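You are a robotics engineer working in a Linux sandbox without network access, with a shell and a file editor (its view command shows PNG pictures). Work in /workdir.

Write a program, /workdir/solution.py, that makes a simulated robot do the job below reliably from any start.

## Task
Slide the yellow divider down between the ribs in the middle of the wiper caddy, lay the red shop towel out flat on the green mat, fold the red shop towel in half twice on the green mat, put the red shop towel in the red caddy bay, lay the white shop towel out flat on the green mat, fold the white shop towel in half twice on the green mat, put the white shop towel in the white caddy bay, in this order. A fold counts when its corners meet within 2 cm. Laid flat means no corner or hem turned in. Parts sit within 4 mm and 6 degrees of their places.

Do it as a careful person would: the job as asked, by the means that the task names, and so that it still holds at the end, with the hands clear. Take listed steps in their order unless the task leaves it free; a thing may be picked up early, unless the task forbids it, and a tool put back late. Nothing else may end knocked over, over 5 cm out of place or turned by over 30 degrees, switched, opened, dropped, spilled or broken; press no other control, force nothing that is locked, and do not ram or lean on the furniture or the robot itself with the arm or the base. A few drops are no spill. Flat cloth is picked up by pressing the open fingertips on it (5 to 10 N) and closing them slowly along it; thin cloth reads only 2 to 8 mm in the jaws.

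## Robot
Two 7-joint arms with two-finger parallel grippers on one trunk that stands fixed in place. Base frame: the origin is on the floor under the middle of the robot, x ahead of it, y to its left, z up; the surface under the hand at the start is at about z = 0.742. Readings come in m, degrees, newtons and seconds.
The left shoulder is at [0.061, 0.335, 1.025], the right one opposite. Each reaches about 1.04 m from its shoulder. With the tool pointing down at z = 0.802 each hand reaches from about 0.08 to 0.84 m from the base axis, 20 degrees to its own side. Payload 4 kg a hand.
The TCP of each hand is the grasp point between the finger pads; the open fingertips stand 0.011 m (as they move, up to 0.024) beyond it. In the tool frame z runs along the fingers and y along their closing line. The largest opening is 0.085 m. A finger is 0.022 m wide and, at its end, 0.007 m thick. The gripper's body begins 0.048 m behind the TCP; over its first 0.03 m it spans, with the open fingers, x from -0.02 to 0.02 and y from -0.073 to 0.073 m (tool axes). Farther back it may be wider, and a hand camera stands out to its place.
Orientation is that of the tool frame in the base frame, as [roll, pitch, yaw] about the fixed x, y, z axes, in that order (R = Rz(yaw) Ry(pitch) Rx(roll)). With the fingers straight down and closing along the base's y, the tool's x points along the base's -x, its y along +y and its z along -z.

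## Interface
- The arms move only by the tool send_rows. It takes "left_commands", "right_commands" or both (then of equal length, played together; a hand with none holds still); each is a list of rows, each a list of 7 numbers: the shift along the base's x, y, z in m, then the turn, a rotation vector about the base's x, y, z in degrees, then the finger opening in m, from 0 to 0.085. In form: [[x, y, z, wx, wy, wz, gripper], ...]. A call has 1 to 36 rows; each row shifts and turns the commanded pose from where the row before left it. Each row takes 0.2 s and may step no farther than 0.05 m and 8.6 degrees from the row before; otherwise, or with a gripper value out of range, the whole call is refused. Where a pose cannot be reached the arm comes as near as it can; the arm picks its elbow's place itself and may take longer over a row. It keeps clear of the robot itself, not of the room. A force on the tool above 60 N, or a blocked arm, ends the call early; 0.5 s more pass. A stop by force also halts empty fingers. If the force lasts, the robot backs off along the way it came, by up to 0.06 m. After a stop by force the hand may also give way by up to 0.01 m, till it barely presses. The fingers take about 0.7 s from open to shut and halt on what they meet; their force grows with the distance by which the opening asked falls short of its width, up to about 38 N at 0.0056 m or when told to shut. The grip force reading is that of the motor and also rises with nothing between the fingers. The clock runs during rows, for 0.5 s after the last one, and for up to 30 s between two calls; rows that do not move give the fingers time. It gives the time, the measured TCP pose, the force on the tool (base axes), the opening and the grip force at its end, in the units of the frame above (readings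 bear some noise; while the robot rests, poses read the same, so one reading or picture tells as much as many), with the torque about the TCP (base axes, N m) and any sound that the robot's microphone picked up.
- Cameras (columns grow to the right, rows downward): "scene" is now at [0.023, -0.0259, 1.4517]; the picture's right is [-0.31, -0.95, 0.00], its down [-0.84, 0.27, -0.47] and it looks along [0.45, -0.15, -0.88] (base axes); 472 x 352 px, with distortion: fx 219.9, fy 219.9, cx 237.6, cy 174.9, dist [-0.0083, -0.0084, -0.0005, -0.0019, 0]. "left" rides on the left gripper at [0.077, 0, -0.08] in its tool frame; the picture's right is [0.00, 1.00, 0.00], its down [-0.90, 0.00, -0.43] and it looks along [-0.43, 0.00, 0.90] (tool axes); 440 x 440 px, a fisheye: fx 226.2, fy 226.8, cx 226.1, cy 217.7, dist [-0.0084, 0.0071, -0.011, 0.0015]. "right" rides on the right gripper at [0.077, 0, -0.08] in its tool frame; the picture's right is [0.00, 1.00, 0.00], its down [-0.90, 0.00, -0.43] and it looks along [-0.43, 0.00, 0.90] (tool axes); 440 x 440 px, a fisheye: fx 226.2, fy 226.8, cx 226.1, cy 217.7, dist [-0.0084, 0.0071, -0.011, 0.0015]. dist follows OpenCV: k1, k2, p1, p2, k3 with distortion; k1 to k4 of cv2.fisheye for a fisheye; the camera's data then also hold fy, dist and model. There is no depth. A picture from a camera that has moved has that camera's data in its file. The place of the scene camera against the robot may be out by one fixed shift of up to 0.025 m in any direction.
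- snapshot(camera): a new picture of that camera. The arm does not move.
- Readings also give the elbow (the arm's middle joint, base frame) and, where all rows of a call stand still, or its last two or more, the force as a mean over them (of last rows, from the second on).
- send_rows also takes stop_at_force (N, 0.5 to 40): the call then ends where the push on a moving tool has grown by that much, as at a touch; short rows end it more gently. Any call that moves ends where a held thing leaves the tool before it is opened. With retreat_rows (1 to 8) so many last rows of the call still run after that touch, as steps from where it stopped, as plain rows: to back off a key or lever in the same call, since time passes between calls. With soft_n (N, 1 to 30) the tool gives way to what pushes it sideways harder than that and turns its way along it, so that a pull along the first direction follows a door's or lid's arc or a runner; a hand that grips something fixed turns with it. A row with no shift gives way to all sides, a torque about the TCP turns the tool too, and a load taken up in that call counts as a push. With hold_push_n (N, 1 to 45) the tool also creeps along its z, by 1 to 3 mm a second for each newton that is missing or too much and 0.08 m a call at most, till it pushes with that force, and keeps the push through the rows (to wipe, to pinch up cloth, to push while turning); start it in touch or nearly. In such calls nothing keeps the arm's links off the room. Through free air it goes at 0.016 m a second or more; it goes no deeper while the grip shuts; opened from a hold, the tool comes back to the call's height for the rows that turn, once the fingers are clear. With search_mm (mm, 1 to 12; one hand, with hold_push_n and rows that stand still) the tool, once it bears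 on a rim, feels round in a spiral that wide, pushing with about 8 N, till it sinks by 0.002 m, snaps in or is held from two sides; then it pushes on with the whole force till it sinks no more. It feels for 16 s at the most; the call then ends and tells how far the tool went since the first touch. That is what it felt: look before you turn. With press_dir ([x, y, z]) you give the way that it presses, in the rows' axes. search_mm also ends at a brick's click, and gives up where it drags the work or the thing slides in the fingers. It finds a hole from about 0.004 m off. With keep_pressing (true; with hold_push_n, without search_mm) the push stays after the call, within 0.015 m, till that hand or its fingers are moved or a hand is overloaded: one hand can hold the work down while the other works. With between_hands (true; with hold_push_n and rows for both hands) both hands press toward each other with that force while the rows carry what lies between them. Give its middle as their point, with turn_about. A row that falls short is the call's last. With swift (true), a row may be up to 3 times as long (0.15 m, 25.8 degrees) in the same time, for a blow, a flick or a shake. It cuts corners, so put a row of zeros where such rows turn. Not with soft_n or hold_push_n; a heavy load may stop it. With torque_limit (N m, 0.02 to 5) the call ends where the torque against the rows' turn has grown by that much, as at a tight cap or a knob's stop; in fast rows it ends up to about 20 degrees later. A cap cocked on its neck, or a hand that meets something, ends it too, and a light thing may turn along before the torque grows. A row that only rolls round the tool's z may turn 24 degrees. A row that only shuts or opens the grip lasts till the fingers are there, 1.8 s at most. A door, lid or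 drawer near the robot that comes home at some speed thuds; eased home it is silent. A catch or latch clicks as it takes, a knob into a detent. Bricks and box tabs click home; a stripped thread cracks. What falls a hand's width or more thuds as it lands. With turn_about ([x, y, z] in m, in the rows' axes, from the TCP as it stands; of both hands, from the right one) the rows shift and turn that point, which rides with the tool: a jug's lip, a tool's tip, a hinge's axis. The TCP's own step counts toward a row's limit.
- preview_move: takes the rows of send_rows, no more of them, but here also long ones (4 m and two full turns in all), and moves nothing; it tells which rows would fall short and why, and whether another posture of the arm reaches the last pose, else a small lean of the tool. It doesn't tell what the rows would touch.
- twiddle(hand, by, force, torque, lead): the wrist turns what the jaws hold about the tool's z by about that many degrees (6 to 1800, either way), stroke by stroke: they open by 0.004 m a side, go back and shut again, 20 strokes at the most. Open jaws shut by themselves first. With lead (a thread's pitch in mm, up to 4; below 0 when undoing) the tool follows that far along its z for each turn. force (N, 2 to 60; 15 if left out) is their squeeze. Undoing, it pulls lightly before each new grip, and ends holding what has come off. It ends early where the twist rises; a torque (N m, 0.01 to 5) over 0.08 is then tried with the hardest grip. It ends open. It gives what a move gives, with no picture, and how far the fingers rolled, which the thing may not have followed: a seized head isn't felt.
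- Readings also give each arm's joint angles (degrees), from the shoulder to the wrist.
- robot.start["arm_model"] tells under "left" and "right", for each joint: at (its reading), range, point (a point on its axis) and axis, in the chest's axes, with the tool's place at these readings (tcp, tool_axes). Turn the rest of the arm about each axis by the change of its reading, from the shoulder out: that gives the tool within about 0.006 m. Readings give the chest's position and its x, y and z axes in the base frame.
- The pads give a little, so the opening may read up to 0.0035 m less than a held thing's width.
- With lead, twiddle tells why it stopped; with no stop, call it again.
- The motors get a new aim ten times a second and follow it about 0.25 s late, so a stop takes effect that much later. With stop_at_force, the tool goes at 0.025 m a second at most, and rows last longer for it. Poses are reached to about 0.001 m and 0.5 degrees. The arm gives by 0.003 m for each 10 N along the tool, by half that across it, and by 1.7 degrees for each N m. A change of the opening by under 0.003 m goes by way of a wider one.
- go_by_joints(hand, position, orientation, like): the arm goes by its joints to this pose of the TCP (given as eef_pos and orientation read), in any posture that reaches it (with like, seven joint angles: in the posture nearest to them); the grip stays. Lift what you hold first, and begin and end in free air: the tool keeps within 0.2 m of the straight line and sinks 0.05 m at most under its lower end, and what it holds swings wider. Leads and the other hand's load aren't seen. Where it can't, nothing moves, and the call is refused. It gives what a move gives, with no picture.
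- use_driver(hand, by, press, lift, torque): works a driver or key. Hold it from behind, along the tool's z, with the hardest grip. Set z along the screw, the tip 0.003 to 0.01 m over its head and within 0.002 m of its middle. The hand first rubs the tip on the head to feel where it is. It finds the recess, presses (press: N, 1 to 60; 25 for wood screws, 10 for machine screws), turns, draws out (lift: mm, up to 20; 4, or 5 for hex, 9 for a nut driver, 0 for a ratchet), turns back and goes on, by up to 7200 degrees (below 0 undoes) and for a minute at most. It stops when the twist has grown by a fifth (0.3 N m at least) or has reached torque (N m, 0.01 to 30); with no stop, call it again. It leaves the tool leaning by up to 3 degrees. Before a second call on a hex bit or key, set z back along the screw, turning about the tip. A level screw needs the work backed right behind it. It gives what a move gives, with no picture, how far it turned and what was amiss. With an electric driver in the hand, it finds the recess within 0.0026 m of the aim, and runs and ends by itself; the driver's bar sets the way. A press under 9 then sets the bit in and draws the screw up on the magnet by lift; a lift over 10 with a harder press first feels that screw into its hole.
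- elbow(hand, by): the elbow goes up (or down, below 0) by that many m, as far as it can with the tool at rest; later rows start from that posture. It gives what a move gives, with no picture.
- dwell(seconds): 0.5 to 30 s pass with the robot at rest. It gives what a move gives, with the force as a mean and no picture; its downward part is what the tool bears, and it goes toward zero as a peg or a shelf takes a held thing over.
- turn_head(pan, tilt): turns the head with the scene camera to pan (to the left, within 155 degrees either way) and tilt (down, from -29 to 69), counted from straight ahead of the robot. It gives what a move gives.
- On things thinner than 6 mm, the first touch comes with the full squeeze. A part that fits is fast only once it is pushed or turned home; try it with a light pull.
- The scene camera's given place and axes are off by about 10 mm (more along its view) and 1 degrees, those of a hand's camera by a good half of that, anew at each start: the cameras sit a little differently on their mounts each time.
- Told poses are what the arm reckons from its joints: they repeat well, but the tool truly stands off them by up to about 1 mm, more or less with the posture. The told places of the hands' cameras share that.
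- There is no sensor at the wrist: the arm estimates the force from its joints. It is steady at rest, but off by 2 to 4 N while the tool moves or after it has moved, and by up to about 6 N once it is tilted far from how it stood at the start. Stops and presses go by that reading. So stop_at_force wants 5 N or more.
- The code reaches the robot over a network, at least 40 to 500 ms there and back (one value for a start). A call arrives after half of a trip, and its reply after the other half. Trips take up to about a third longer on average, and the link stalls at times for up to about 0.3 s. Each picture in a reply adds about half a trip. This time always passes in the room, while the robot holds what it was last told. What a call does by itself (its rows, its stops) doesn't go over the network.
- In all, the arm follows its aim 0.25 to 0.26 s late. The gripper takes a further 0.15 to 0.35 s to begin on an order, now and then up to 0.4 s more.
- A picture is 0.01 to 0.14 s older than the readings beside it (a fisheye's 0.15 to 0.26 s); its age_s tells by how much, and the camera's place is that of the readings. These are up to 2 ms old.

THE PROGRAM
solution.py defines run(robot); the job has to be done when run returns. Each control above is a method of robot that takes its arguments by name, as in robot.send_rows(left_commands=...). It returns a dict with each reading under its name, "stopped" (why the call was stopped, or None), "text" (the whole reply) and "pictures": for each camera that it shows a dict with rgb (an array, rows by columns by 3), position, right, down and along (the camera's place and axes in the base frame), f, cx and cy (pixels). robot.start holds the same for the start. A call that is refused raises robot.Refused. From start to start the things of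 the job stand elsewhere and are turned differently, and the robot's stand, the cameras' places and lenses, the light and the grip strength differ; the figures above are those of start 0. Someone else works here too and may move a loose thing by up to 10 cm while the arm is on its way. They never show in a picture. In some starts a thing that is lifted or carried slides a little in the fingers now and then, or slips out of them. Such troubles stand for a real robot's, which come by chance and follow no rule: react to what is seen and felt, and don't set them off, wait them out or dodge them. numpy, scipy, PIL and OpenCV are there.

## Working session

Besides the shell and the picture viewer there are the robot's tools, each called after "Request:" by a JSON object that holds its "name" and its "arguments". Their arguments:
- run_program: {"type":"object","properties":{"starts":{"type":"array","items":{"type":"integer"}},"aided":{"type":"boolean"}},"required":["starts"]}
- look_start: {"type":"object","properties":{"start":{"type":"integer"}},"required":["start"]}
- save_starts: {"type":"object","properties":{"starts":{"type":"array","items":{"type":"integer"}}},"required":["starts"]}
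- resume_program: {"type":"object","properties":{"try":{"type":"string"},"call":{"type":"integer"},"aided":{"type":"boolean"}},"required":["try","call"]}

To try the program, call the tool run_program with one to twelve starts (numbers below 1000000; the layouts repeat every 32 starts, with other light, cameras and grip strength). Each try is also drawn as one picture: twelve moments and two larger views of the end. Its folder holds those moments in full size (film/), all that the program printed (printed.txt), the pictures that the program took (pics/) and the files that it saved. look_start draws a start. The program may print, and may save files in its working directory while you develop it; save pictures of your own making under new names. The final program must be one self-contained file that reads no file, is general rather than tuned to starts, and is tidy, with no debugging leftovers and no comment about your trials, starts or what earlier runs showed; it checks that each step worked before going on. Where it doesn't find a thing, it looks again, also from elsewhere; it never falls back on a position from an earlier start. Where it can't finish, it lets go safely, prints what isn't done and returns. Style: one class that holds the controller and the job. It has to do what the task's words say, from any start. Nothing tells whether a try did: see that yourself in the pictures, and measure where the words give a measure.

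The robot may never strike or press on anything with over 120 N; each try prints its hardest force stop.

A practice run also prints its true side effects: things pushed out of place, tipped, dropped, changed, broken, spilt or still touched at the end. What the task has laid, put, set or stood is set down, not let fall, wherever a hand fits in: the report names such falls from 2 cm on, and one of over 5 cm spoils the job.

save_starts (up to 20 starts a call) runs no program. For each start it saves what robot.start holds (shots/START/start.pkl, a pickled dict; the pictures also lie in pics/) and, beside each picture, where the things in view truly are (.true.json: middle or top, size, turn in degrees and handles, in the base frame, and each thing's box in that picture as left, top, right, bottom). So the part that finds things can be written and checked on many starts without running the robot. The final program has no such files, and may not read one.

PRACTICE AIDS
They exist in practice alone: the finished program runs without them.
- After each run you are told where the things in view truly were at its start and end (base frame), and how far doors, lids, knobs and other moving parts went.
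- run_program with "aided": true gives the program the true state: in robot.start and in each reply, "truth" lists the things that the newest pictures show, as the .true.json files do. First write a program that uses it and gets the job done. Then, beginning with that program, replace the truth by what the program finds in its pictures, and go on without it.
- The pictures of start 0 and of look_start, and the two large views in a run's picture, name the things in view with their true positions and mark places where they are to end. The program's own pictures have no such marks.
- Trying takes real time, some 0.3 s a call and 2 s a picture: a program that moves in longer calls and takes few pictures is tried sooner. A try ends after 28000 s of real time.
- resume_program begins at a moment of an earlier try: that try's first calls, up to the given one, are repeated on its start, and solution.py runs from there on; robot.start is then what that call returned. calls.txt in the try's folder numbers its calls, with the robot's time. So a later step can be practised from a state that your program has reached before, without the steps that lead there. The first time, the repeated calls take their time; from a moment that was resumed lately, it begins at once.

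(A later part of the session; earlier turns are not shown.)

```bash
cd /workdir; cat src/70_fold.py; cat mk.sh last.sh; cat dev/phase.py dev/b1.py dev/p1.py dev/ph2.py dev/devbase.py dev/which.py
```

```text
    # ------------------------------------------------------------------ folding

    def bay(self, colour):
        return self.caddy[:2] + BAY_OFFSET * (1 if colour == "red" else -1) * self.unit(self.caddy[2])

    def strip_place(self, colour):
        """The middle and the bearing of the halved towel: in reach, and pointing at its bay."""
        bay = self.bay(colour)
        middle = self.on_mat(np.clip(np.clip(bay[0], 0.5, 0.57) - self.mat[0], -0.06, 0.05),
                             np.clip(-0.06 - self.mat[1], -0.025, 0.025))
        return middle, self.mat[2] + 90 + np.clip(130 * (bay[0] - middle[0]), -12.0, 20.0)

    def fold_once(self, colour, outline):
        """Lifts the flat towel by its middle line and lays the halves down, hems away from the robot."""
        far_left, near_left, near_right, far_right = self.corners_of(outline)
        ends = (far_left + near_left) / 2, (far_right + near_right) / 2
        along = self.bearing(ends[0] - ends[1])
        grasps = {hand: self.touching(hand, end + (self.depth_in(outline, end) - 0.014) * SIDE[hand] * self.unit(along),
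                                      [along - 90 + 90 * SIDE[hand]]) for hand, end in zip(HANDS, ends)}
        self.pinch(colour, outline, grasps, FOLD_PUSH)
        middle, along = self.strip_place(colour)
        heading, drop = self.unit(along + 90), (TOWEL_SIDE - PINCH_GAP) / 2
        fold = middle + (TOWEL_SIDE / 4 - PINCH_GAP / 2) * heading
        aside = (self.spacing_of(grasps) + 0.007) / 2 * self.unit(along)

        def poses(ahead, height, tilt, gap=0.0):
            return {hand: self.reach(hand, [*(fold + ahead * heading + SIDE[hand] * aside), TOUCH_Z + height],
                                     along - 90 + 90 * SIDE[hand], gap, tilt * heading) for hand in HANDS}

        self.carry({**self.raised(HANDS, drop + 0.015), "step": 0.02},
                   {**poses(-drop - 0.022, drop + 0.03, 0), "step": 0.025}, {"rows": 3},
                   {**poses(-drop - 0.012, drop + 0.002, 0), "step": 0.02},
                   {**poses(-drop / 2, drop / 2 + 0.01, 15), "step": 0.015},
                   {**poses(-0.015, 0.025, 30), "step": 0.015}, {**poses(0.0, 0.006, 30), "step": 0.01})
        self.let_go({**poses(0.0, 0.009, 30, 0.021), "rows": 3, "ramp": True},
                    {**poses(0.028, 0.042, 30, 0.021), "step": 0.01})
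        return self.locate_towel(colour, middle)

    def fold_again(self, colour, outline):
        """Takes the strip by its right end and turns that over onto the left end."""
        still, _, near, corner = self.corners_of(outline)
        way = self.bearing(still - corner)
        heading, out = self.unit(way), self.unit(way - 90)
        self.frame = still, way
        edge = corner + END_ASIDE * self.unit(self.bearing(near - corner))
        edge -= self.depth_in(outline, edge) * heading
        grasp = self.touching("right", edge + (END_GAP / 2 - END_BEYOND) * heading, [way - 270], END_GAP,
                              tilt=-END_LEAN * heading)
        self.pinch(colour, outline, {"right": grasp}, END_PUSH, END_DRIFT * (END_GAP / 2 - 0.003) * heading)
        self.phase('pinched')
        start = self.tip_of(self.aim["right"])[:2]
        end = still + ((edge - corner) @ out + END_AIM[1]) * out + (END_AIM[0] + END_BEYOND - END_GAP) * heading

        def pose(share, height, tilt, gap=0.0, farther=0.0):
            at = start + share * (end - start) + farther * heading
            return {"right": self.reach("right", [*at, TOUCH_Z + height], way - 270, gap, tilt * END_TILT * heading)}

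        self.carry({**pose(0.04, 0.025, 0), "step": 0.01}, {**pose(0.2, 0.7 * END_APEX, 0), "step": 0.015}, {"rows": 1})
        self.phase('top')
        self.carry({**pose(0.45, END_APEX, 0.15), "step": 0.015}, {**pose(0.62, 0.9 * END_APEX, 0.5), "step": 0.015}, {**pose(0.85, 0.55 * END_APEX, 0.85), "step": 0.015},
                   {**pose(1.0, 0.012, 1.0), "step": 0.01})
        self.phase('laid')
        self.let_go({**pose(1.0, 0.02, 1.0, 0.04), "rows": 4, "ramp": True},
                    {**pose(1.0, 0.024, 1.0, 0.04, 0.03), "step": 0.008},
                    {**pose(1.0, 0.062, 0.7, 0.04, 0.045), "step": 0.01})
        return self.close_look(colour, still - 0.05 * (heading + out), 'F2')

    def close_look(self, colour, place, tag):
        view, outline = self.look_down_on(place, 0.22, lambda view: self.towel_in(view, colour), colour + " towel")
        self.phase(tag, False)
        return outline

    # ------------------------------------------------------------------ stowing

    def stow(self, colour, outline):
        """Lifts the folded towel by its four corners together and trails it into its bay."""
        way = self.box_of(outline, self.strip_place(colour)[1] - 90)[2] + 45
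        outward = self.unit(way)
        ahead = outline @ outward
        tip = outline[ahead > ahead.max() - 0.012].mean(axis=0)
        tip += (ahead.max() - tip @ outward) * outward
        grasp = self.touching("right", tip + (0.004 - CORNER_GAP / 2) * outward, [way - 270], CORNER_GAP,
                              tilt=CORNER_LEAN * outward)
        self.pinch(colour, outline, {"right": grasp}, CORNER_PUSH, -END_DRIFT * (CORNER_GAP / 2 - 0.003) * outward)
        self.phase('taken')
        start = self.tip_of(self.aim["right"])[:2]
        heading = self.nearest_turn(self.caddy[2] + 45, 45.0 if colour == "red" else 135.0, 90)

        def pose(at, way, height, tilt, gap=0.0):
            return {"right": self.reach("right", [*at, TOUCH_Z + height], way - 270, gap, tilt * self.unit(way))}

        def over_bay(ahead, *rest):
            return pose(self.bay(colour) + ahead * self.unit(heading), heading, *rest)

        self.carry({**pose(start - 0.01 * outward, way, 0.04, 5), "step": 0.012})
        self.phase('lifted')
        self.carry({**pose(start - 0.05 * outward, way, 0.14, 5), "step": 0.02},
                   {**pose(start - 0.08 * outward, way, 0.24, 0), "step": 0.02},
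                   {**over_bay(-0.09, 0.25, 0), "step": 0.025}, {"rows": 3})
        self.phase('hung')
        self.carry({**over_bay(-0.085, 0.15, 10), "step": 0.015}, {**over_bay(-0.025, 0.09, CORNER_TILT), "step": 0.012})
        self.phase('half')
        self.carry({**over_bay(0.035, 0.035, CORNER_TILT), "step": 0.012}, {**over_bay(0.055, 0.012, CORNER_TILT), "step": 0.008})
        self.phase('in')
        self.let_go({**over_bay(0.055, 0.016, CORNER_TILT, 0.03), "rows": 4, "ramp": True},
                    {**over_bay(0.075, 0.03, CORNER_TILT, 0.03), "step": 0.008},
                    {**over_bay(0.095, 0.07, CORNER_TILT, 0.03), "step": 0.01})
        self.look("right", self.looking_at("right", self.bay(colour), 0.22))
        self.phase('stowed', False)
#!/bin/bash
# mk.sh experiment-files...
cd /workdir; cat src/[0-8]*.py dev/devbase.py dev/which.py "$@" > solution.py; python3 -m py_compile solution.py; date
#!/bin/bash
cd /workdir; date; d=$(ls runs | tail -n 1); echo $d; cut -c1-330 runs/$d/log.txt | grep 'STATE\|PHASE\|!!\|Error\|line '; python3 hv.py $d ${1:-state,look} ${2:-6}; cp pics/m.png pics/$d.png

def corners_log(j, colour, tag):
    t = j.T(colour + ' shop towel'); c = np.array(t['own_corners']) * 1000
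    d = sorted(np.linalg.norm(a - b) for a, b in itertools.combinations(c, 2))
    j.log('   PHASE', tag, colour, 'd', np.round(d), 'rel', ' '.join(str((p - np.r_[c[:, :2].mean(axis=0), 742]).round().astype(int)) for p in c), 'top', t['top_z'], 'open', t['lies_open'])
    return d
def geo(j, colour, tag):
    t = j.T(colour + ' shop towel'); a = 1000 * np.array(t['own_corners'])
    j.log('   GEO', tag, 'sides', np.linalg.norm(a - np.roll(a, -1, 0), axis=1).round(), 'diag', np.round([np.linalg.norm(a[0] - a[2]), np.linalg.norm(a[1] - a[3])]), 'mid', a.mean(axis=0).round(), 'z', (a[:, 2] - 742).round(), 'top', t['top_z'], 'open', t['lies_open'])
PHASES = 'right'
def _phase(j, tag):
    if PHASES == 'scene': j.robot.snapshot(camera='scene')
    elif PHASES: j.shoot(PHASES)
    if PHASES: corners_log(j, j.colour, tag)
Dev.phase = _phase


import random
G = globals()
def vary(j, **choices):
    picked = {k: random.choice(v) for k, v in choices.items()}
    G.update(picked); j.log('   VAR', picked)
def wrap(name, **choices):
    base = getattr(TowelJob, name)
    def f(s, *a, **k):
        if choices: vary(s, **choices)
        s.log('   DO', name, *[x for x in a if isinstance(x, int)])
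        if s.robot.t > LIMIT and name in ('hang_and_lay', 'drag', 'shake_out'): raise TimeoutError
        return base(s, *a, **k)
    setattr(Dev, name, f)
def spread_of(j):
    a = np.array(j.T(j.colour + ' shop towel')['own_corners'])
    return sorted(1000 * np.linalg.norm(p - q) for p, q in itertools.combinations(a, 2))
def _phase(j, tag, shoot=True):
    if shoot: j.shoot('right')
    t = j.T(j.colour + ' shop towel'); a = np.array(t['own_corners'])
    still, way = j.frame
    if tag == 'F1':
        u = (a[:, :2] - still) @ j.unit(way); left = u > u.mean()
        j.order = sorted(range(4), key=lambda i: (not left[i], a[i, 2] * (1 if left[i] else -1)))
    a = a[j.order]
    if tag in ('lined', 'in', 'stowed'): still, way = a[0, :2], 90.0
    u, v = 1000 * (a[:, :2] - still) @ j.unit(way), 1000 * (a[:, :2] - still) @ j.unit(way - 90)
    d = spread_of(j)
    j.log('   PHASE', tag, 'max %.0f' % (d[1] if tag == 'F1' else d[-1]), 'head', u.round(), 'out', v.round(), 'z', (1000 * a[:, 2] - 742).round(), 'top', t['top_z'], 'open', t['lies_open'], 'gap %.1f' % (1000 * j.gap('right')))
Dev.phase = _phase
Dev.unevenness = lambda s, o: s.log('   unevenness =', TowelJob.unevenness(s, o)) or TowelJob.unevenness(s, o) / EASY
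def run(robot):
    j = Dev(robot)
    k = which(robot)
    colours = ['red', 'white'][::1 if k % 2 == 0 or DIVIDER else -1]
    try:
        j.find_mat()
        for h in HANDS: j.unwind(h)
        for h in HANDS: j.calibrate(h)
        if DIVIDER:
            try: j.insert_divider()
            except RuntimeError as e: j.log('   TROUBLE', e); j.give_up_cloth()
        else: j.locate_caddy()
        for colour in colours:
            j.colour = colour
            place, way = None, 1
            while True:
                o = j.spread(colour, place, way); geo(j, colour, 'flat')
                place, way = j.towel_place(), 1
                try:
                    o = j.fold_once(colour, o)
                    c = j.corners_of(o); j.frame = c[0], j.bearing(c[0] - c[3]); j.phase('F1', False)
                    if spread_of(j)[1] > 25: continue
                    o = j.fold_again(colour, o)
                    if spread_of(j)[-1] > 35: continue
                    j.stow(colour, o)
                    break
                except RuntimeError as e:
                    j.log('   TROUBLE', e); j.give_up_cloth()
        j.log('DONE')
    except Exception:
        j.log(traceback.format_exc())
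    j.fly(**{h: j.parking(h) for h in HANDS})
LIMIT, EASY, DIVIDER = 560, 1.15, False
for n in ('hang_and_lay', 'drag', 'shake_out', 'pull_apart', 'fold_once', 'stow'): wrap(n)
wrap('fold_again', END_BEYOND=[0.006, -0.007], END_LEAN=[2.0, 5.0], END_TILT=[20.0, 35.0], END_APEX=[0.08, 0.11])

def spread_of(j):
    a = np.array(j.T(j.colour + ' shop towel')['own_corners'])
    return sorted(1000 * np.linalg.norm(p - q) for p, q in itertools.combinations(a, 2))
def _phase(j, tag, shoot=True):
    if shoot: j.shoot('right')
    t = j.T(j.colour + ' shop towel'); a = np.array(t['own_corners'])
    still, way = j.frame
    if tag == 'F1':
        u = (a[:, :2] - still) @ j.unit(way); left = u > u.mean()
        j.order = sorted(range(4), key=lambda i: (not left[i], a[i, 2] * (1 if left[i] else -1)))
    a = a[j.order]
    if tag in ('lifted', 'hung', 'half', 'in', 'stowed'): still, way = a[0, :2], 90.0
    u, v = 1000 * (a[:, :2] - still) @ j.unit(way), 1000 * (a[:, :2] - still) @ j.unit(way - 90)
    d = spread_of(j)
    j.log('   PHASE', tag, 'max %.0f' % (d[1] if tag == 'F1' else d[-1]), 'head', u.round(), 'out', v.round(), 'z', (1000 * a[:, 2] - 742).round(), 'top', t['top_z'], 'open', t['lies_open'], 'gap %.1f' % (1000 * j.gap('right')))
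Dev.phase = _phase


import time, traceback, pickle
np.set_printoptions(precision=4, suppress=True, linewidth=220)


class Spy:
    """Counts and logs the robot's calls."""
    def __init__(s, robot, log):
        s._r = robot; s._log = log; s.n = 0; s.start = robot.start; s.Refused = robot.Refused; s.truth = {}; s.t = 0
        s.see(robot.start)
    def see(s, r):
        for t in r.get('truth', []) or []:
            s.truth[t['name']] = t
    def __getattr__(s, name):
        f = getattr(s._r, name)
        def call(**kw):
            r = f(**kw); s.n += 1; s.see(r); s.t = r.get('t', s.t)
            if name != 'snapshot' and 't' in r:
                import inspect
                who = [x.function for x in inspect.stack(0)[1:7] if x.function not in ('attempt', 'move', 'call')][:2]
                out = f"[{s.n}] t={r['t']} {'<'.join(who)}"
                for h in HANDS:
                    if h + '_commands' in kw or kw.get('hand') == h:
                        out += f" | {h[0]}{len(kw.get(h + '_commands', []))} {r[h+'_eef_pos']} F={r[h+'_wrist_force']} gap={r[h+'_finger_gap']*1000:.1f} g={r[h+'_grasp_force']} j7={r[h+'_joint angles'][6]:.0f}"
                extra = [l for l in r['text'].split('\n') if not l.startswith(('t:', 'left_', 'right_', 'chest', 'head', 'left joints allow', 'right joints allow', 'stops so far'))]
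                s._log(out, *(['!!'] + extra if extra else []))
            return r
        return call


class Dev(TowelJob):
    def __init__(s, robot):
        s.logf = open('log.txt', 'w')
        spy = Spy(robot, s.log)
        if 'left_eef_pos' not in robot.start:
            spy.start = spy.dwell(seconds=0.5)
        super().__init__(spy)
        s.shots = 0
    def log(s, *a):
        print(*a, file=s.logf, flush=True)
    def resume(s):
        for h in HANDS:
            g = 0.0 if s.now[h + '_grasp_force'] > 6 else min(OPEN, s.gap(h))
            s.aim[h] = s.measured(h, SIDE[h] * (145 - s.now[h + '_joint angles'][6]), g)
    def shoot(s, camera):
        v = super().shoot(camera)
        s.keep(v)
        return v
    def keep(s, v):
        import inspect
        who = inspect.stack(0)[2].function
        if who in ('_phase', 'state'): who += '_' + inspect.stack(0)[2].frame.f_locals['tag'].replace(' ', '')
        if who == 'look' and inspect.stack(0)[4].function == 'close_look': who += '_' + inspect.stack(0)[4].frame.f_locals['tag']
        if who == 'look' and inspect.stack(0)[3].function == 'stow': who += '_stowed'
        d = {k: x for k, x in v.items() if k not in ('image', 'free')}
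        d.update(truth=dict(s.robot.truth), mount=dict(s.mount_error), mat=s.mat, caddy=s.caddy, gaps={h: s.gap(h) for h in HANDS}, aim={h: s.aim[h].copy() for h in HANDS}, now={k: x for k, x in s.now.items() if k not in ('pictures', 'truth', 'text')}, who=who)
        pickle.dump(d, open(f'v{s.robot.n:04d}_{v["camera"]}_{who}.pkl', 'wb'))
        s.log(f'[{s.robot.n}] shoot', v['camera'], who)
    def locate_towel(s, colour, place=None):
        o = super().locate_towel(colour, place); s.tw(colour, 'seen'); return o
    def T(s, name):
        return s.robot.truth.get(name)
    def tw(s, name, tag=''):
        t = s.T(name + ' shop towel')
        if t:
            s.log('   TRUTH', tag, name, t['own_corners'], 'open', t['lies_open'], 'top', t['top_z'])
            return np.array(t['own_corners'])


def trace(*names):
    for name in names:
        def make(name):
            base = getattr(TowelJob, name)
            def wrapped(s, *a, **k):
                r = base(s, *a, **k)
                def short(x):
                    if isinstance(x, Rotation): return str(np.round(x.as_euler('xyz', degrees=True), 2))
                    if isinstance(x, (tuple, list)): return '(' + ', '.join(short(y) for y in x) + ')'
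                    if isinstance(x, dict): return '{..}'
                    if isinstance(x, np.ndarray) and x.size > 24: return f'<{x.shape}>'
                    if isinstance(x, float): return f'{x:.4f}'
                    return str(x).replace('\n', '')
                s.log(f'   >> {name}{short(a)} = {short(r)}')
                return r
            return wrapped
        setattr(Dev, name, make(name))
STARTS = {0: [0.4483, 0.1056, 1.0644], 1: [0.4152, 0.1977, 1.0816], 2: [0.4117, 0.2041, 1.0783], 3: [0.4648, 0.2818, 1.075], 4: [0.4865, 0.2421, 1.0557], 5: [0.5036, 0.203, 0.9941], 6: [0.4649, 0.2811, 1.0601], 7: [0.4351, 0.15, 1.0672], 8: [0.5326, 0.1048, 1.007], 9: [0.505, 0.2755, 1.0309], 10: [0.507, 0.1956, 1.0284], 11: [0.4424, 0.1254, 1.0382], 12: [0.4249, 0.1749, 1.0634], 13: [0.4826, 0.2495, 1.0455], 14: [0.5162, 0.3409, 0.9929], 15: [0.5327, 0.1052, 1.0098], 16: [0.4899, 0.2349, 1.0527], 17: [0.422, 0.1827, 1.0804], 18: [0.5272, 0.1305, 0.9813], 19: [0.4273, 0.169, 1.0799], 20: [0.4764, 0.2627, 1.0024], 21: [0.5089, 0.1896, 0.9987], 22: [0.4901, 0.2345, 1.0525], 23: [0.3744, 0.0352, 1.012], 24: [0.5093, 0.1885, 1.0417], 25: [0.5026, 0.2041, 1.0075], 26: [0.4301, 0.1629, 1.0677], 27: [0.4487, 0.1005, 1.0349], 28: [0.5146, 0.1744, 1.0076], 29: [0.4425, 0.1242, 1.0508], 30: [0.4855, 0.2443, 1.05], 31: [0.469, 0.2756, 1.0458]}
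def which(robot):
    p = np.array(robot.start['left_eef_pos'])
    return min(STARTS, key=lambda k: np.linalg.norm(p - STARTS[k]))
```

```bash
cd /workdir; cat src/20_camera.py src/30_mat.py
```

```text
    # ------------------------------------------------------------------ cameras

    def shoot(self, camera):
        return self.view_of(camera, self.robot.snapshot(camera=camera)["pictures"][camera])

    def view_of(self, camera, picture):
        """A picture with its camera's place, the pixels that show the room, and their tints."""
        view = dict(picture, camera=camera,
                    axes=np.array([picture["right"], picture["down"], picture["along"]], float))
        rgb = cv2.GaussianBlur(np.asarray(picture["rgb"], np.float32), (0, 0), 0.7)
        rows, columns = np.indices(rgb.shape[:2])
        free = np.ones(rgb.shape[:2], bool)
        if camera != "scene":
            aside, gap = np.abs(columns - picture["cx"]), self.gap(camera)
            free = (rows < 243) | ((aside < max(1300 * gap - 50, 600 * gap - 8)) & (rows < 345))
            free |= (aside > 48 + 950 * gap) & (rows < 285)
            free &= np.hypot(columns - picture["cx"], rows - picture["cy"]) < 240
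        free[:2], free[-2:], free[:, :2], free[:, -2:] = False, False, False, False
        view["image"], view["free"] = rgb, free
        view["table"] = self.table_colour(view)
        return view

    @staticmethod
    def tint(rgb):
        logs = np.log(np.maximum(rgb, 0.0) + 3.0)
        return logs[..., [0, 2]] - logs[..., [1]]

    def table_colour(self, view):
        """The table top's colour in this picture, the reference for all other colours."""
        rgb = view["image"][view["free"] & (view["image"][..., 1] > 50)]
        tints, centre = self.tint(rgb), TABLE_TINT
        for radius in (0.2, 0.12, 0.08):
            near = np.linalg.norm(tints - centre, axis=1) < radius
            if near.sum() < 200:
                return 130.0 * np.exp([centre[0], 0.0, centre[1]])
            centre = np.median(tints[near], axis=0)
        return np.median(rgb[near], axis=0)

    def placed(self, view, error=None):
        """The camera's place and axes, with the error of its mount taken out."""
        if error is None:
            error = self.mount_error.get(view["camera"], np.zeros(6))
        return (view["position"] + error[:3] @ view["axes"],
                Rotation.from_rotvec(error[3:]).as_matrix() @ view["axes"])

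    def project(self, view, points):
        position, axes = self.placed(view)
        x, y, z = np.moveaxis((np.asarray(points, float) - position) @ axes.T, -1, 0)
        k = view["dist"]
        if view["model"] == "fisheye":
            radius = np.hypot(x, y) + 1e-12
            angle = np.arctan2(radius, z)
            scale = angle * np.polyval([k[3], k[2], k[1], k[0], 1.0], angle ** 2) / radius
        else:
            z = np.maximum(z, 1e-6)
            scale = np.polyval([k[1], k[0], 1.0], np.minimum((x * x + y * y) / z ** 2, 2.5)) / z
        return np.stack([view["cx"] + view["f"] * x * scale, view["cy"] + view["fy"] * y * scale], -1)

    def rays(self, view, pixels, error=None):
        """The place of a hand's camera and the directions in which it sees these pixels."""
        position, axes = self.placed(view, error)
        offset = (np.asarray(pixels, float) - [view["cx"], view["cy"]]) / [view["f"], view["fy"]]
        radius = np.linalg.norm(offset, axis=-1, keepdims=True) + 1e-12
        angle, k = radius, view["dist"]
        for _ in range(5):
            angle = radius / np.polyval([k[3], k[2], k[1], k[0], 1.0], angle ** 2)
        return position, np.concatenate([offset / radius * np.sin(angle), np.cos(angle)], -1) @ axes

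    def on_level(self, view, pixels, z, error=None):
        position, directions = self.rays(view, pixels, error)
        return position[:2] + directions[..., :2] * (z - position[2]) / directions[..., 2:]

    @staticmethod
    def read(view, pixels):
        """Colours (over the table's) at a 2D array of pixels, and where they show the room."""
        u, v = np.moveaxis(pixels.astype(np.float32), -1, 0)
        rgb = cv2.remap(view["image"], u, v, cv2.INTER_LINEAR)
        seen = cv2.remap(view["free"].astype(np.uint8), u, v, cv2.INTER_NEAREST) > 0
        return rgb * (130.0 / view["table"]), seen

    def sample(self, view, points):
        return self.read(view, self.project(view, points))

    def top_view(self, view, centre, half, z, cell):
        """The picture as a map of the level z: its colours, what is seen, and the cells' places."""
        steps = np.arange(-half, half, cell)
        places = np.stack(np.meshgrid(centre[0] + steps, centre[1] + steps, indexing="ij"), -1)
        rgb, seen = self.sample(view, np.dstack([places, np.full(places.shape[:2], z)]))
        return rgb, seen, places

    def mask_of(self, rgb, colour):
        tints = self.tint(rgb)
        nearest = np.argmin([np.linalg.norm(tints - tint, axis=-1) for _, tint in TINTS], axis=0)
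        return np.array([name == colour for name, _ in TINTS])[nearest] & (rgb.max(axis=-1) > 40)

    @staticmethod
    def patches(mask, least=1):
        """The connected parts of a mask with their holes filled, the largest first."""
        contours, _ = cv2.findContours(mask.astype(np.uint8), cv2.RETR_EXTERNAL, cv2.CHAIN_APPROX_NONE)
        contours = sorted((c for c in contours if cv2.contourArea(c) >= least),
                          key=cv2.contourArea, reverse=True)
        return [cv2.drawContours(np.zeros(mask.shape, np.uint8), [c], -1, 1, -1) > 0 for c in contours]

    def box_of(self, points, near_turn=0.0):
        """Middle, size and turn of the least rectangle round the points, turned about as given."""
        _, _, turn = cv2.minAreaRect(np.asarray(points, np.float32) * 1000)
        turn = self.nearest_turn(turn, near_turn, 90.0)
        axes = np.array([self.unit(turn), self.unit(turn + 90)])
        low, high = (points @ axes.T).min(axis=0), (points @ axes.T).max(axis=0)
        return (low + high) / 2 @ axes, high - low, turn

    def sharpen(self, view, pixels, across):
        """Moves pixels along `across` onto the edge there. Gives those that lie on a clear edge,
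        and the colours beyond it."""
        across = across / (np.linalg.norm(across, axis=1, keepdims=True) + 1e-12)
        offsets = np.linspace(-4.0, 4.0, 33)
        rgb, seen = self.read(view, pixels[:, None] + offsets[:, None] * across[:, None])
        near, far = rgb[:, :4].mean(axis=1), rgb[:, -4:].mean(axis=1)
        contrast = np.linalg.norm(far - near, axis=1)
        clear = seen.all(axis=1) & (contrast > 25)
        share = np.einsum("ijk,ik->ij", rgb - near[:, None], far - near)[clear] / contrast[clear, None] ** 2
        crossing = [np.interp(0.5, np.maximum.accumulate(row), offsets) for row in share]
        return pixels[clear] + np.reshape(crossing, (-1, 1)) * across[clear], far[clear]

    def border(self, view, mask, every=1):
        """The pixels on the outer border of a mask of the picture, and the colours beyond them."""
        contours, _ = cv2.findContours(mask.astype(np.uint8), cv2.RETR_EXTERNAL, cv2.CHAIN_APPROX_NONE)
        pixels = [contour[::every, 0] for contour in contours if len(contour) > 12]
        if not pixels:
            return np.zeros((0, 2)), np.zeros((0, 3))
        u, v = np.vstack(pixels).T
        down, right = np.gradient(cv2.GaussianBlur(mask.astype(np.float32), (0, 0), 2.0))
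        return self.sharpen(view, np.stack([u, v], -1).astype(float), -np.stack([right[v, u], down[v, u]], -1))

    def coloured(self, view, colour):
        """The mask of the picture's pixels that have this colour."""
        return self.mask_of(view["image"] * (130.0 / view["table"]), colour) & view["free"]

    def outside_box(self, points, box, size):
        """How far level points lie outside a rectangle (x, y, turn); below 0 inside it."""
        axes = np.array([self.unit(box[2]), self.unit(box[2] + 90)])
        return (np.abs((points - box[:2]) @ axes.T) - np.asarray(size) / 2).max(axis=-1)

    def looking_at(self, hand, target, height, yaw=None):
        """The pose whose camera stands `height` above the mat's level, over the target."""
        yaw = 90.0 * SIDE[hand] if yaw is None else yaw
        at = np.asarray(target[:2]) + (0.077 - 0.03 * height) * self.unit(yaw)
        return self.reach(hand, [*at, MAT_Z + height - 0.08], yaw, OPEN, pivot=height - 0.08)

    def look(self, hand, pose):
        self.fly(settle=2, **{hand: pose, OTHER[hand]: self.parking(OTHER[hand])})
        return self.shoot(hand)

    # ------------------------------------------------------------------ the mat

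    def mat_in(self, view):
        """Middle and turn of the green patch that best matches the mat, or None."""
        cell = 0.005
        rgb, seen, places = self.top_view(view, (0.6, 0.0), 0.7, MAT_Z, cell)
        table = self.mask_of(rgb, "table") & seen
        for patch in self.patches(self.mask_of(rgb, "green") & seen, 0.4 * MAT_SIZE.prod() / cell ** 2):
            middle, size, turn = self.box_of(places[patch])
            rim = (cv2.dilate(patch.astype(np.uint8), np.ones((7, 7))) > 0) & ~patch & seen
            if np.abs(size - MAT_SIZE).max() < 0.05 and table[rim].mean() > 0.4:
                return np.r_[middle, turn]
        return None

    def find_mat(self):
        for camera in ("scene", "right", "left"):
            self.mat = self.mat_in(self.view_of(camera, self.robot.start["pictures"][camera]))
            if self.mat is not None:
                return
        for hand, y in itertools.product(("right", "left"), (0.1, -0.05, 0.3)):
            self.fly(**{hand: self.looking_at(hand, (0.52, y * SIDE[hand]), 0.42),
                        OTHER[hand]: self.parking(OTHER[hand])})
            for camera in (hand, "scene"):
                self.mat = self.mat_in(self.shoot(camera))
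                if self.mat is not None:
                    return
        raise RuntimeError("the green mat was not found")

    def on_mat(self, ahead, left):
        return self.mat[:2] + ahead * self.unit(self.mat[2]) + left * self.unit(self.mat[2] + 90)

    def search(self, finder, name, views=()):
        """What `finder` finds in these views or, failing that, in new ones from all round the mat."""
        for view in views:
            found = finder(view)
            if found is not None:
                return found
        for hand, ahead, aside, yaw in (("right", 0.05, 0.0, 0), ("right", 0.05, 0.3, 90),
                                        ("left", 0.05, 0.3, 90), ("right", 0.2, 0.1, 90),
                                        ("left", 0.2, 0.1, 90), ("left", -0.05, 0.0, 0)):
            pose = self.looking_at(hand, self.on_mat(ahead, aside * SIDE[hand]), 0.38, yaw * SIDE[hand])
            found = finder(self.look(hand, pose))
            if found is not None:
                return found
        raise RuntimeError(f"the {name} was not found")

    def look_down_on(self, place, height, finder, name):
        """Looks from above at a thing thought to be there, and follows it if it is elsewhere."""
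        for _ in range(3):
            hand = "right" if place[1] < self.mat[1] + 0.15 else "left"
            view = self.look(hand, self.looking_at(hand, place, height))
            found = self.search(finder, name, [view])
            seen_at = np.atleast_2d(found[0] if isinstance(found, tuple) else found)[:, :2].mean(axis=0)
            if np.linalg.norm(seen_at - place[:2]) < 0.17 * height:
                break
            place = seen_at
        return view, found

    def calibrate(self, hand):
        """Finds how the hand's camera sits on its mount, from several views of the mat's edges."""
        views = []
        for yaw, height, ahead, aside in ((0, 0.33, -0.03, 0.03), (170, 0.3, -0.02, 0.05),
                                          (130, 0.22, -0.1, 0.12), (90, 0.33, 0.0, 0.03)):
            pose = self.looking_at(hand, self.on_mat(ahead, aside * SIDE[hand]), height, yaw * SIDE[hand])
            views.append(self.look(hand, pose))
            if len(views) == 1 and self.mat_in(views[0]) is not None:
                self.mat = self.mat_in(views[0])
        self.fit_mount(hand, views)
        self.survey += views

    def fit_mount(self, hand, views):
        edges = []
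        for view in views:
            pixels, beyond = self.border(view, self.coloured(view, "green"), every=6)
            edges.append(pixels[self.mask_of(beyond, "table")])

        def off_edge(guess):
            points = [self.on_level(view, pixels, MAT_Z, guess[:6]) for view, pixels in zip(views, edges)]
            return self.outside_box(np.vstack(points), guess[6:9], guess[9:])

        guess = np.r_[self.mount_error[hand], self.mat, MAT_SIZE]
        for span in (0.04, 0.004):
            near = np.abs(off_edge(guess)) < span
            if near.sum() < 150:
                raise RuntimeError("too little of the mat's edge was seen")
            fit = least_squares(lambda x: 1000 * np.r_[off_edge(x)[near], 0.05 * x[:3], 0.03 * x[3:6],
                                                       3.0 * (x[9:] - MAT_SIZE)],
                                guess, loss="soft_l1", f_scale=0.4, x_scale="jac")
            guess = fit.x
        self.mount_error[hand], self.mat = guess[:6], guess[6:9]
```

```bash
cd /workdir; cat src/40_divider.py src/41_divider.py; cat dev/e33.py dev/state.py dev/args.py; cat runs/050_start2/solution.py | sed -n '/def stow/,/^import time/p' | head -60
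```

```text
    # ------------------------------------------------------------------ seeing caddy and divider

    def caddy_in(self, view):
        """The caddy's middle and the bearing of its red bay, from the bays' labels, or None."""
        cell = 0.004
        rgb, seen, places = self.top_view(view, self.mat, 0.72, CADDY_FLOOR_Z, cell)
        pale = self.mask_of(rgb, "white") & seen
        bare = (self.mask_of(rgb, "table") | self.mask_of(rgb, "green")) & seen
        for patch in self.patches(self.mask_of(rgb, "red") & seen, 0.3 * LABEL_SIZE.prod() / cell ** 2):
            rim = (cv2.dilate(patch.astype(np.uint8), np.ones((7, 7))) > 0) & ~patch & seen
            middle, _, turn = self.box_of(places[patch])
            scores = {}
            for way in turn + 90.0 * np.arange(4):
                other = np.r_[middle - 1.8 * BAY_OFFSET * self.unit(way), way]
                area = self.outside_box(places, other, (0.16, 0.08)) < 0
                scores[way] = np.mean((pale & (rgb[..., 1] > 140))[area]) - 5 * np.mean(bare[area])
            way = max(scores, key=scores.get)
            if pale[rim].mean() > 0.5 and scores[way] > 0.15:
                along = places[patch] @ self.unit(way)
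                back = middle @ self.unit(way) - along.min() + BAY_OFFSET - LABEL_SIZE[0] / 2
                return np.r_[middle - back * self.unit(way), way]
        return None

    def fit_caddy(self, view, caddy):
        """Refines the caddy's pose on the edges of its labels, seen from above."""
        def off_label(points, guess):
            return np.min([self.outside_box(points, guess[:3] + np.r_[bay * self.unit(guess[2]), 0.0],
                                            LABEL_SIZE + guess[3]) for bay in (-BAY_OFFSET, BAY_OFFSET)], axis=0)

        guess = np.r_[caddy, 0.0]
        pixels, _ = self.border(view, self.coloured(view, "red"), every=2)
        for span in (0.03, 0.004, 0.002):
            points = self.on_level(view, pixels, CADDY_FLOOR_Z)
            points = points[np.abs(off_label(points, guess)) < span]
            if len(points) < 40:
                raise RuntimeError("the caddy's labels were not seen well")
            guess = least_squares(lambda x: 1000 * np.r_[off_label(points, x), 3.0 * x[3]], guess,
                                  loss="soft_l1", f_scale=0.3, x_scale="jac").x
            pixels = self.label_edges(view, guess[:3])
        return guess[:3]

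    def label_edges(self, view, caddy):
        spots, ways = [], []
        for bay, side in itertools.product((-BAY_OFFSET, BAY_OFFSET), range(4)):
            outward, along = self.unit(caddy[2] + 90 * side), self.unit(caddy[2] + 90 * side + 90)
            if side % 2 or outward @ self.unit(caddy[2]) * bay < 0:
                middle = caddy[:2] + bay * self.unit(caddy[2]) + outward * LABEL_SIZE[side % 2] / 2
                for offset in np.linspace(-0.075, 0.075, 15 if side % 2 else 50):
                    spots.append([*(middle + offset * along), CADDY_FLOOR_Z])
                    ways.append([*(0.001 * outward), 0.0])
        pixels = self.project(view, spots)
        pixels, beyond = self.sharpen(view, pixels, self.project(view, np.add(spots, ways)) - pixels)
        return pixels[~self.mask_of(beyond, "yellow")]

    @staticmethod
    def off_divider(plate, position, directions):
        """The angles by which sight lines pass outside the divider. A plate is its middle and its
        rotation, whose axes run along its length, its thickness and its height."""
        sights = plate[0] + plate[1].apply(DIVIDER_CORNERS) - position
        normals = np.cross(sights[:, None], sights[None])[~np.eye(8, dtype=bool)]
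        normals /= np.linalg.norm(normals, axis=1, keepdims=True) + 1e-15
        return (directions @ normals[(normals @ sights.T < 1e-9).all(axis=1)].T).max(axis=-1)

    def fit_divider(self, view, plate, slack):
        """Fits the plate to the yellow outline; `slack` tells how freely it shifts and turns along
        its axes. Gives the plate and the share by which it covers the yellow of the picture."""
        def moved(x):
            return plate[0] + plate[1].apply(x[:3] * slack[:3]), \
                plate[1] * Rotation.from_rotvec(x[3:6] * slack[3:], degrees=True)

        rows, columns = np.indices(view["free"].shape)
        position, grid = self.rays(view, np.dstack([columns, rows]))
        region = self.off_divider(plate, position, grid) < 0.2
        yellow = self.coloured(view, "yellow") & region
        pixels, beyond = self.border(view, yellow)
        _, directions = self.rays(view, pixels[beyond.max(axis=1) > 75])
        if len(directions) < 40:
            return plate, 0.0
        x = least_squares(lambda x: np.r_[view["f"] * self.off_divider(moved(x), position, directions) - x[6], x],
                          np.zeros(7), loss="soft_l1", f_scale=0.4).x
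        lit = (view["image"] * (130.0 / view["table"])).max(axis=-1) > 75
        model = (view["f"] * self.off_divider(moved(x), position, grid) < 1.0) & view["free"] & (lit | yellow)
        return moved(x), (model & yellow).sum() / (model | yellow).sum()

    def divider_in(self, view):
        """The divider's plate, standing or lying, or None."""
        cell = 0.003
        rgb, seen, places = self.top_view(view, self.mat, 0.66, SEATED_Z, cell)
        best = (None, 0.7)
        for patch in self.patches(self.mask_of(rgb, "yellow") & seen, 20)[:2]:
            middle, size, turn = self.box_of(places[patch])
            turn += 90.0 * (size[1] > size[0])
            for lying, end in itertools.product((False, True), (0.0, -0.5, 0.5)):
                at = np.r_[middle + end * (DIVIDER_SIZE[0] - size.max()) * self.unit(turn), SEATED_Z]
                if lying:
                    at = np.r_[self.on_level(view, self.project(view, at), MAT_Z + 0.003), MAT_Z + 0.003]
                plate = at, Rotation.from_euler("xz", [90.0 * lying, turn], degrees=True)
                best = max(best, self.fit_divider(view, plate, LYING if lying else STANDING), key=lambda fit: fit[1])
        return best[0]

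    # ------------------------------------------------------------------ fitting the divider

    def locate_caddy(self):
        rough = self.search(self.caddy_in, "caddy", self.survey[::-1]) if self.caddy is None else self.caddy
        self.caddy = self.fit_caddy(*self.look_down_on(rough, 0.24, self.caddy_in, "caddy"))

    def locate_divider(self):
        rough = self.search(self.divider_in, "divider", self.survey[::-1])
        return self.look_down_on(rough[0], 0.25, self.divider_in, "divider")[1]

    def holding(self, middle, yaw, tilt, offset, gap=0.0):
        """The pose that holds a standing divider, leaning along it and off its middle by so much."""
        height = middle[2] + DIVIDER_SIZE[2] / 2 - 0.009 + 0.00022 * tilt
        return np.r_[middle[:2] + offset * self.unit(yaw), height, yaw, tilt * self.unit(yaw), gap]

    def choose_hold(self, plate):
        """The hand, yaw, tilt and offset that reach both the divider and its slot. Where it is out
        of reach head on, the jaws come at it a little askew and its loose rest turns along."""
        slot = np.r_[self.caddy[:2], SEATED_Z]
        choices = []
        for hand, way, tilt, offset, askew in itertools.product(
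                HANDS, (90, 230), (0, 15, 30, 40, 47, 54), (0.0, 0.02, 0.035, 0.05), range(-24, 25, 3)):
            yaw = self.nearest_turn(self.bearing(plate[1].as_matrix()[:, 0]), way * SIDE[hand], 180) + askew
            final = self.nearest_turn(self.caddy[2] + 90, yaw, 180)
            beyond = max(self.overreach(hand, self.holding(plate[0], yaw, tilt, offset)),
                         self.overreach(hand, self.holding(slot, final, tilt, offset)))
            cost = 4000 * max(beyond - 0.006, 0.0) + 300 * beyond + abs(askew) + 0.1 * tilt + 100 * offset
            cost += 2 * (hand == "left") + 3 * (abs(yaw) > 180) + 100 * (abs(final) > 285)
            choices.append((cost, hand, yaw, tilt, offset))
        return min(choices)[1:]

    def grip(self, hand, pose):
        """Shuts the jaws on the divider with their full force."""
        for _ in range(3):
            self.attempt({hand: self.altered(pose, gap=0.0), "rows": 3})
            if 0.003 < self.gap(hand) < 0.0075 and self.now[hand + "_grasp_force"] > 15:
                return
            self.attempt({hand: self.altered(pose, gap=0.016), "rows": 2})
        raise RuntimeError("the jaws did not close on the divider")

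    def pick_divider(self, plate):
        """Takes the standing divider and lifts it; gives the hand and the tilt and offset of its hold."""
        for _ in range(4):
            hand, yaw, tilt, offset = self.choose_hold(plate)
            pose = self.holding(plate[0], yaw, tilt, offset, gap=0.045)
            over = self.altered(pose, by=np.r_[-0.012 * self.unit(self.bearing(pose[:2])), 0.045])
            self.fly(settle=2, **{hand: over, OTHER[hand]: self.parking(OTHER[hand])})
            seen, share = self.fit_divider(self.shoot(hand), plate, STANDING)
            if share > 0.7 and np.linalg.norm(seen[0] - plate[0]) < 0.008:
                break
            plate = self.locate_divider()
        else:
            raise RuntimeError("the divider was not where it had been seen")
        pose = self.holding(seen[0], yaw, tilt, offset, gap=0.045)
        self.move({hand: self.altered(pose, by=[0.0, 0.0, 0.03]), "step": 0.015})
        self.move({hand: pose, "step": 0.005}, stop_at_force=15)
        self.move({hand: self.altered(pose, gap=0.014), "rows": 2, "ramp": True})
        self.grip(hand, pose)
        self.move({hand: self.altered(self.aim[hand], by=[0.0, 0.0, 0.056]), "step": 0.012})
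        return hand, tilt, offset

    def held_plate(self, hand, view, tilt, offset):
        """The divider as the camera of the holding hand sees it, and how far along it has slid."""
        pose = self.measured(hand)
        middle = pose[:3] - self.holding(np.zeros(3), pose[3], tilt, offset)[:3]
        turn = Rotation.from_euler("z", pose[3], degrees=True)
        fits = [self.fit_divider(view, (middle + turn.apply([slid, 0.0, 0.0]), turn), HELD)
                for slid in (0.0, 0.012, 0.03)]
        plate, share = max(fits, key=lambda fit: fit[1])
        if share < 0.5 or self.gap(hand) < 0.003:
            raise RuntimeError("the divider is not in the hand")
        return plate, (plate[0] - middle) @ turn.apply([1.0, 0.0, 0.0])

    def level_divider(self, hand, tilt, offset):
        """Stands the divider on the mat between the loosened jaws and takes a new, square hold."""
        middle = np.r_[self.on_mat(0.0, 0.05 * SIDE[hand]), MAT_Z + DIVIDER_SIZE[2] / 2]
        pose = self.holding(middle, self.aim[hand][3], tilt, offset)
        high = max(self.aim[hand][2], pose[2] + 0.075)
        self.move({hand: self.altered(self.aim[hand], z=high), "step": 0.02},
                  {hand: self.altered(pose, z=high), "step": 0.03})
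        self.attempt({hand: self.altered(pose, by=[0.0, 0.0, -0.012]), "step": 0.005}, stop_at_force=10)
        self.attempt({hand: self.altered(self.aim[hand], gap=0.012), "rows": 4})
        self.attempt({hand: self.altered(pose, gap=0.012), "step": 0.005})
        self.grip(hand, pose)
        self.move({hand: self.altered(self.aim[hand], by=[0.0, 0.0, 0.054]), "step": 0.02})

    def line_up(self, hand, tilt, offset, slid, nudge):
        """Hovers with the divider over its slot, corrected by sight. False if it slid in the jaws."""
        yaw = self.nearest_turn(self.caddy[2] + 90, self.aim[hand][3], 180)
        middle = np.r_[self.caddy[:2] - slid * self.unit(yaw), SEATED_Z + 0.048]
        pose = self.holding(middle, yaw, tilt, offset)
        self.move({hand: self.altered(pose, by=[0.0, 0.0, 0.008]), "step": 0.03})
        for _ in range(4):
            self.move({hand: pose, "step": 0.01}, {"rows": 2})
            view = self.shoot(hand)
            plate, now_slid = self.held_plate(hand, view, tilt, offset)
            if abs(now_slid - slid) > 0.0015:
                return False
            rough = self.caddy_in(view)
            if rough is not None and self.label_share(view, self.caddy) < 0.9:
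                self.caddy = rough
            self.caddy = self.fit_caddy(view, self.caddy)
            shift = self.caddy[:2] + nudge * self.unit(self.caddy[2]) - plate[0][:2]
            turn = self.nearest_turn(self.caddy[2] + 90 - self.bearing(plate[1].as_matrix()[:, 0]), 0.0, 180)
            middle[:2] += shift
            yaw += turn
            pose = self.holding(middle, yaw, tilt, offset)
            if np.linalg.norm(shift) < 0.0025 and abs(turn) < 1.0:
                self.move({hand: pose})
                return True
        raise RuntimeError("the divider could not be lined up with its slot")

    def label_share(self, view, caddy):
        """The share of the red label's place that looks red."""
        rgb, seen, places = self.top_view(view, caddy, 0.25, CADDY_FLOOR_Z, 0.004)
        label = np.r_[caddy[:2] + BAY_OFFSET * self.unit(caddy[2]), caddy[2]]
        area = (self.outside_box(places, label, LABEL_SIZE) < 0) & seen
        red = np.any(self.patches(self.mask_of(rgb, "red") & seen) or [~area], axis=0)
        return red[area].sum() / max(area.sum(), 1)

    def slide_in(self, hand, tilt, offset, slid):
        """Lowers the divider between the ribs; backs out again if it catches on them."""
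        hover = self.aim[hand].copy()
        if self.attempt({hand: self.altered(hover, by=[0.0, 0.0, -0.02]), "step": 0.002}, stop_at_force=8):
            if abs(self.held_plate(hand, self.shoot(hand), tilt, offset)[1] - slid) < 0.0015:
                self.attempt({hand: self.altered(hover, by=[0.0, 0.0, -0.052]), "step": 0.004}, stop_at_force=12)
                if self.aim[hand][2] < hover[2] - 0.045:
                    return True
        self.move({hand: self.altered(self.aim[hand], z=hover[2] + 0.008), "step": 0.008})
        return False

    def divider_is_seated(self):
        view = self.look("right", self.looking_at("right", self.caddy[:2] - [0.07, 0.0], 0.28))
        self.caddy = self.fit_caddy(view, self.caddy)
        home = np.r_[self.caddy[:2], SEATED_Z], Rotation.from_euler("z", self.caddy[2] + 90, degrees=True)
        plate, share = self.fit_divider(view, home, SEATED)
        shift = np.abs(home[1].inv().apply(plate[0] - home[0]))
        turn = np.degrees((home[1].inv() * plate[1]).magnitude())
        return share > 0.7 and shift.max() < 0.005 and turn < 3.0

    def insert_divider(self):
        self.locate_caddy()
        hand, tilt, offset = self.pick_divider(self.locate_divider())
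        slid = self.held_plate(hand, self.shoot(hand), tilt, offset)[1]
        square = abs(slid) < 0.003
        for nudge in (0.0, 0.0, 0.0007, -0.0007, 0.0014, -0.0014, 0.0):
            if not square:
                self.level_divider(hand, tilt, offset)
                slid = self.held_plate(hand, self.shoot(hand), tilt, offset)[1]
            square = self.line_up(hand, tilt, offset, slid, nudge)
            if square and self.slide_in(hand, tilt, offset, slid):
                break
        else:
            raise RuntimeError("the divider did not go between the ribs")
        self.attempt({hand: self.altered(self.aim[hand], gap=0.04), "rows": 3})
        if not self.divider_is_seated():
            raise RuntimeError("the divider does not sit in its place")
def slay(j, colour, o, hands, gap=0.045, tail=0.014, push=10.0, tilt=25.0, place=None, h2=None, aim=0.0, stroke=0.05, way=None):
    """hands: {hand: (offset from the hem, turn)}"""
    c = j.corners_of(o)
    c = max((np.roll(c, -k, axis=0) for k in range(4)), key=lambda c: (c[0] + c[1] - c[2] - c[3]) @ j.unit(way))
    if c[0][0] < c[1][0]: c = c[[1, 0, 3, 2]]
    h = j.bearing(c[0] + c[1] - c[2] - c[3]); h = j.nearest_turn(h, way)
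    side = np.sign((c[1] - c[0]) @ j.unit(h + 90))
    tr = np.array(j.T(colour + ' shop towel')['own_corners'])
    order = sorted(range(4), key=lambda i: (tr[i, :2] @ j.unit(h) > tr[:, :2].mean(axis=0) @ j.unit(h), tr[i, 2]))
    ref = [c[0], h]
    def state(tag):
        j.shoot(list(hands)[0])
        a = np.array(j.T(colour + ' shop towel')['own_corners'])[order]
        u, v = 1000 * (a[:, :2] - ref[0]) @ j.unit(ref[1]), -side * 1000 * (a[:, :2] - ref[0]) @ j.unit(ref[1] + 90)
        d = max(np.linalg.norm(p - q) for p, q in itertools.combinations(a, 2))
        j.log('  STATE', tag, 'head', u.round(), 'out', v.round(), 'z', (1000 * a[:, 2] - 742).round(), 'max %.0f' % (1000 * d), 'gaps', [round(1000 * j.gap(x), 1) for x in hands])
        return a
    grasps = {}
    for hand, (off, turn) in hands.items():
        edge = c[0] + off * side * j.unit(h + 90)
        edge = edge + j.depth_in(o, edge) * j.unit(h)
        grasps[hand] = j.touching(hand, edge - (tail + gap / 2) * j.unit(h), [h + turn], gap)
    j.pinch(colour, o, grasps, push)
    state('pinched')
    held = tail + gap - 0.003
    drop = TOWEL_SIDE - held
    h2 = h if h2 is None else h2
    ref[:] = place, h2
    def poses(u, z, lean=0.0, g=0.0):
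        return {hand: j.reach(hand, [*(ref[0] + u * j.unit(h2) + off * side * j.unit(h2 + 90)), TOUCH_Z + z], h2 + turn, g, lean * j.unit(h2)) for hand, (off, turn) in hands.items()}
    def pressing(u, g):
        return {hand: j.altered(j.touching(hand, ref[0] + u * j.unit(h2) + off * side * j.unit(h2 + 90), [h2 + turn], g), by=[0, 0, 0.003]) for hand, (off, turn) in hands.items()}
    j.carry({**j.raised(hands, 0.03), 'step': 0.015}, {**poses(0.03, drop + 0.03), 'step': 0.025}, {'rows': 3})
    state('hung')
    j.carry({**poses(0.02, drop + 0.002), 'step': 0.02}, {**poses(-0.03, drop - 0.02), 'step': 0.015}, {**poses(-0.135, drop - 0.125), 'step': 0.015}, {'rows': 2})
    a = state('landed')
    ref[0] = a[:2, :2].mean(axis=0)
    j.carry({**poses(-0.125, drop - 0.16, 0.3 * tilt), 'step': 0.012}, {**poses(-held - 0.02 + aim, 0.025, tilt), 'step': 0.012}, {**poses(-held + aim, 0.012, 0.5 * tilt), 'step': 0.008})
    j.carry(pressing(-held + aim, 0.0))
    state('laid')
    j.attempt({**pressing(-held + aim, 0.0), 'rows': 4}, {**pressing(-held + aim + stroke / 2, stroke), 'rows': 10, 'ramp': True}, {'rows': 2}, hold_push_n=7)
    state('stroked')
    j.let_go({**j.raised(hands, 0.04, stroke), 'step': 0.015})
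    j.look('right', j.looking_at('right', ref[0] - 0.07 * j.unit(h2) + 0.07 * side * j.unit(h2 + 90), 0.22))
    corners_log(j, colour, 'F2')

def run(robot):
    j, k = resumed(robot)
    j.colour = colour = 'red'
    try:
        o = j.towel_in(j.shoot('right'), colour)
        if j.box_of(o)[1][1] > 0.27 and j.box_of(o)[1][0] < 0.17 and abs(j.box_of(o)[2]) < 10:
            slay(j, colour, o, {'right': (0.06, -90)}, way=-90, place=np.array([0.62, -0.14]), **ARGS)
        else:
            slay(j, colour, o, {'left': (0.016, 270), 'right': (0.128, -270)}, way=-33, place=np.array([0.62, -0.0]), **ARGS)
    except Exception:
        j.log(traceback.format_exc())


STATES = []
STATES.append((2, [0.5673, -0.0988, 1.0392, 0.4507, 0.5497, 1.0135], [0.58312, -0.04028, 0.15707], [0.62111, -0.37607, 0.18594], [0.00574, 0.00064, 0.00237, 0.00024, 0.00272, -0.0008], [0.00211, 0.00282, 0.00653, 0.00998, -0.00151, 0.00939]))
def resumed(robot):
    j = Dev(robot); j.resume()
    here = np.array(list(j.now['right_eef_pos']) + list(j.now['left_eef_pos']))
    k, _, mat, caddy, l, r = min(STATES, key=lambda s: np.linalg.norm(here - s[1]))
    j.mat, j.caddy, j.mount_error = np.array(mat), np.array(caddy), {'left': np.array(l), 'right': np.array(r)}
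    return j, k
ARGS = dict()
    def stow(self, colour, outline):
        """Lifts the folded towel by its four corners together and trails it into its bay."""
        way = self.box_of(outline, self.strip_place(colour)[1] - 45 - 45)[2] + 45
        grasp = self.corner_grasp(outline, way)
        self.pinch(colour, outline, {"right": grasp}, CORNER_PUSH)
        self.phase('taken')
        start = self.tip_of(self.aim["right"])[:2]
        heading = self.nearest_turn(self.caddy[2] + 45, 45.0 if colour == "red" else 135.0, 90)

        def pose(at, way, height, tilt, gap=0.0):
            return {"right": self.reach("right", [*at, TOUCH_Z + height], way - 180, gap, tilt * self.unit(way))}

        def over_bay(ahead, *rest):
            return pose(self.bay(colour) + ahead * self.unit(heading), heading, *rest)

        self.carry({**pose(start, way, 0.04, 10), "step": 0.012})
        self.phase('lifted')
        self.carry({**pose(start - 0.05 * self.unit(way), way, 0.14, 10), "step": 0.02},
                   {**pose(start - 0.08 * self.unit(way), way, 0.25, 0), "step": 0.02},
                   {**over_bay(-0.085, 0.26, 0), "step": 0.025}, {"rows": 3})
        self.phase('hung')
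        self.carry({**over_bay(-0.08, 0.17, 0), "step": 0.015}, {**over_bay(-0.02, 0.11, 10), "step": 0.012})
        self.phase('half')
        self.carry({**over_bay(0.055, 0.04, 10), "step": 0.012}, {**over_bay(0.078, 0.008, 0), "step": 0.008})
        self.phase('in')
        self.let_go({**over_bay(0.078, 0.008, 0, 0.025), "rows": 4, "ramp": True},
                    {**over_bay(0.078, 0.06, 0, 0.025), "step": 0.01})
        self.look("right", self.looking_at("right", self.bay(colour), 0.22))
        self.phase('stowed', False)


import time, traceback, pickle
```

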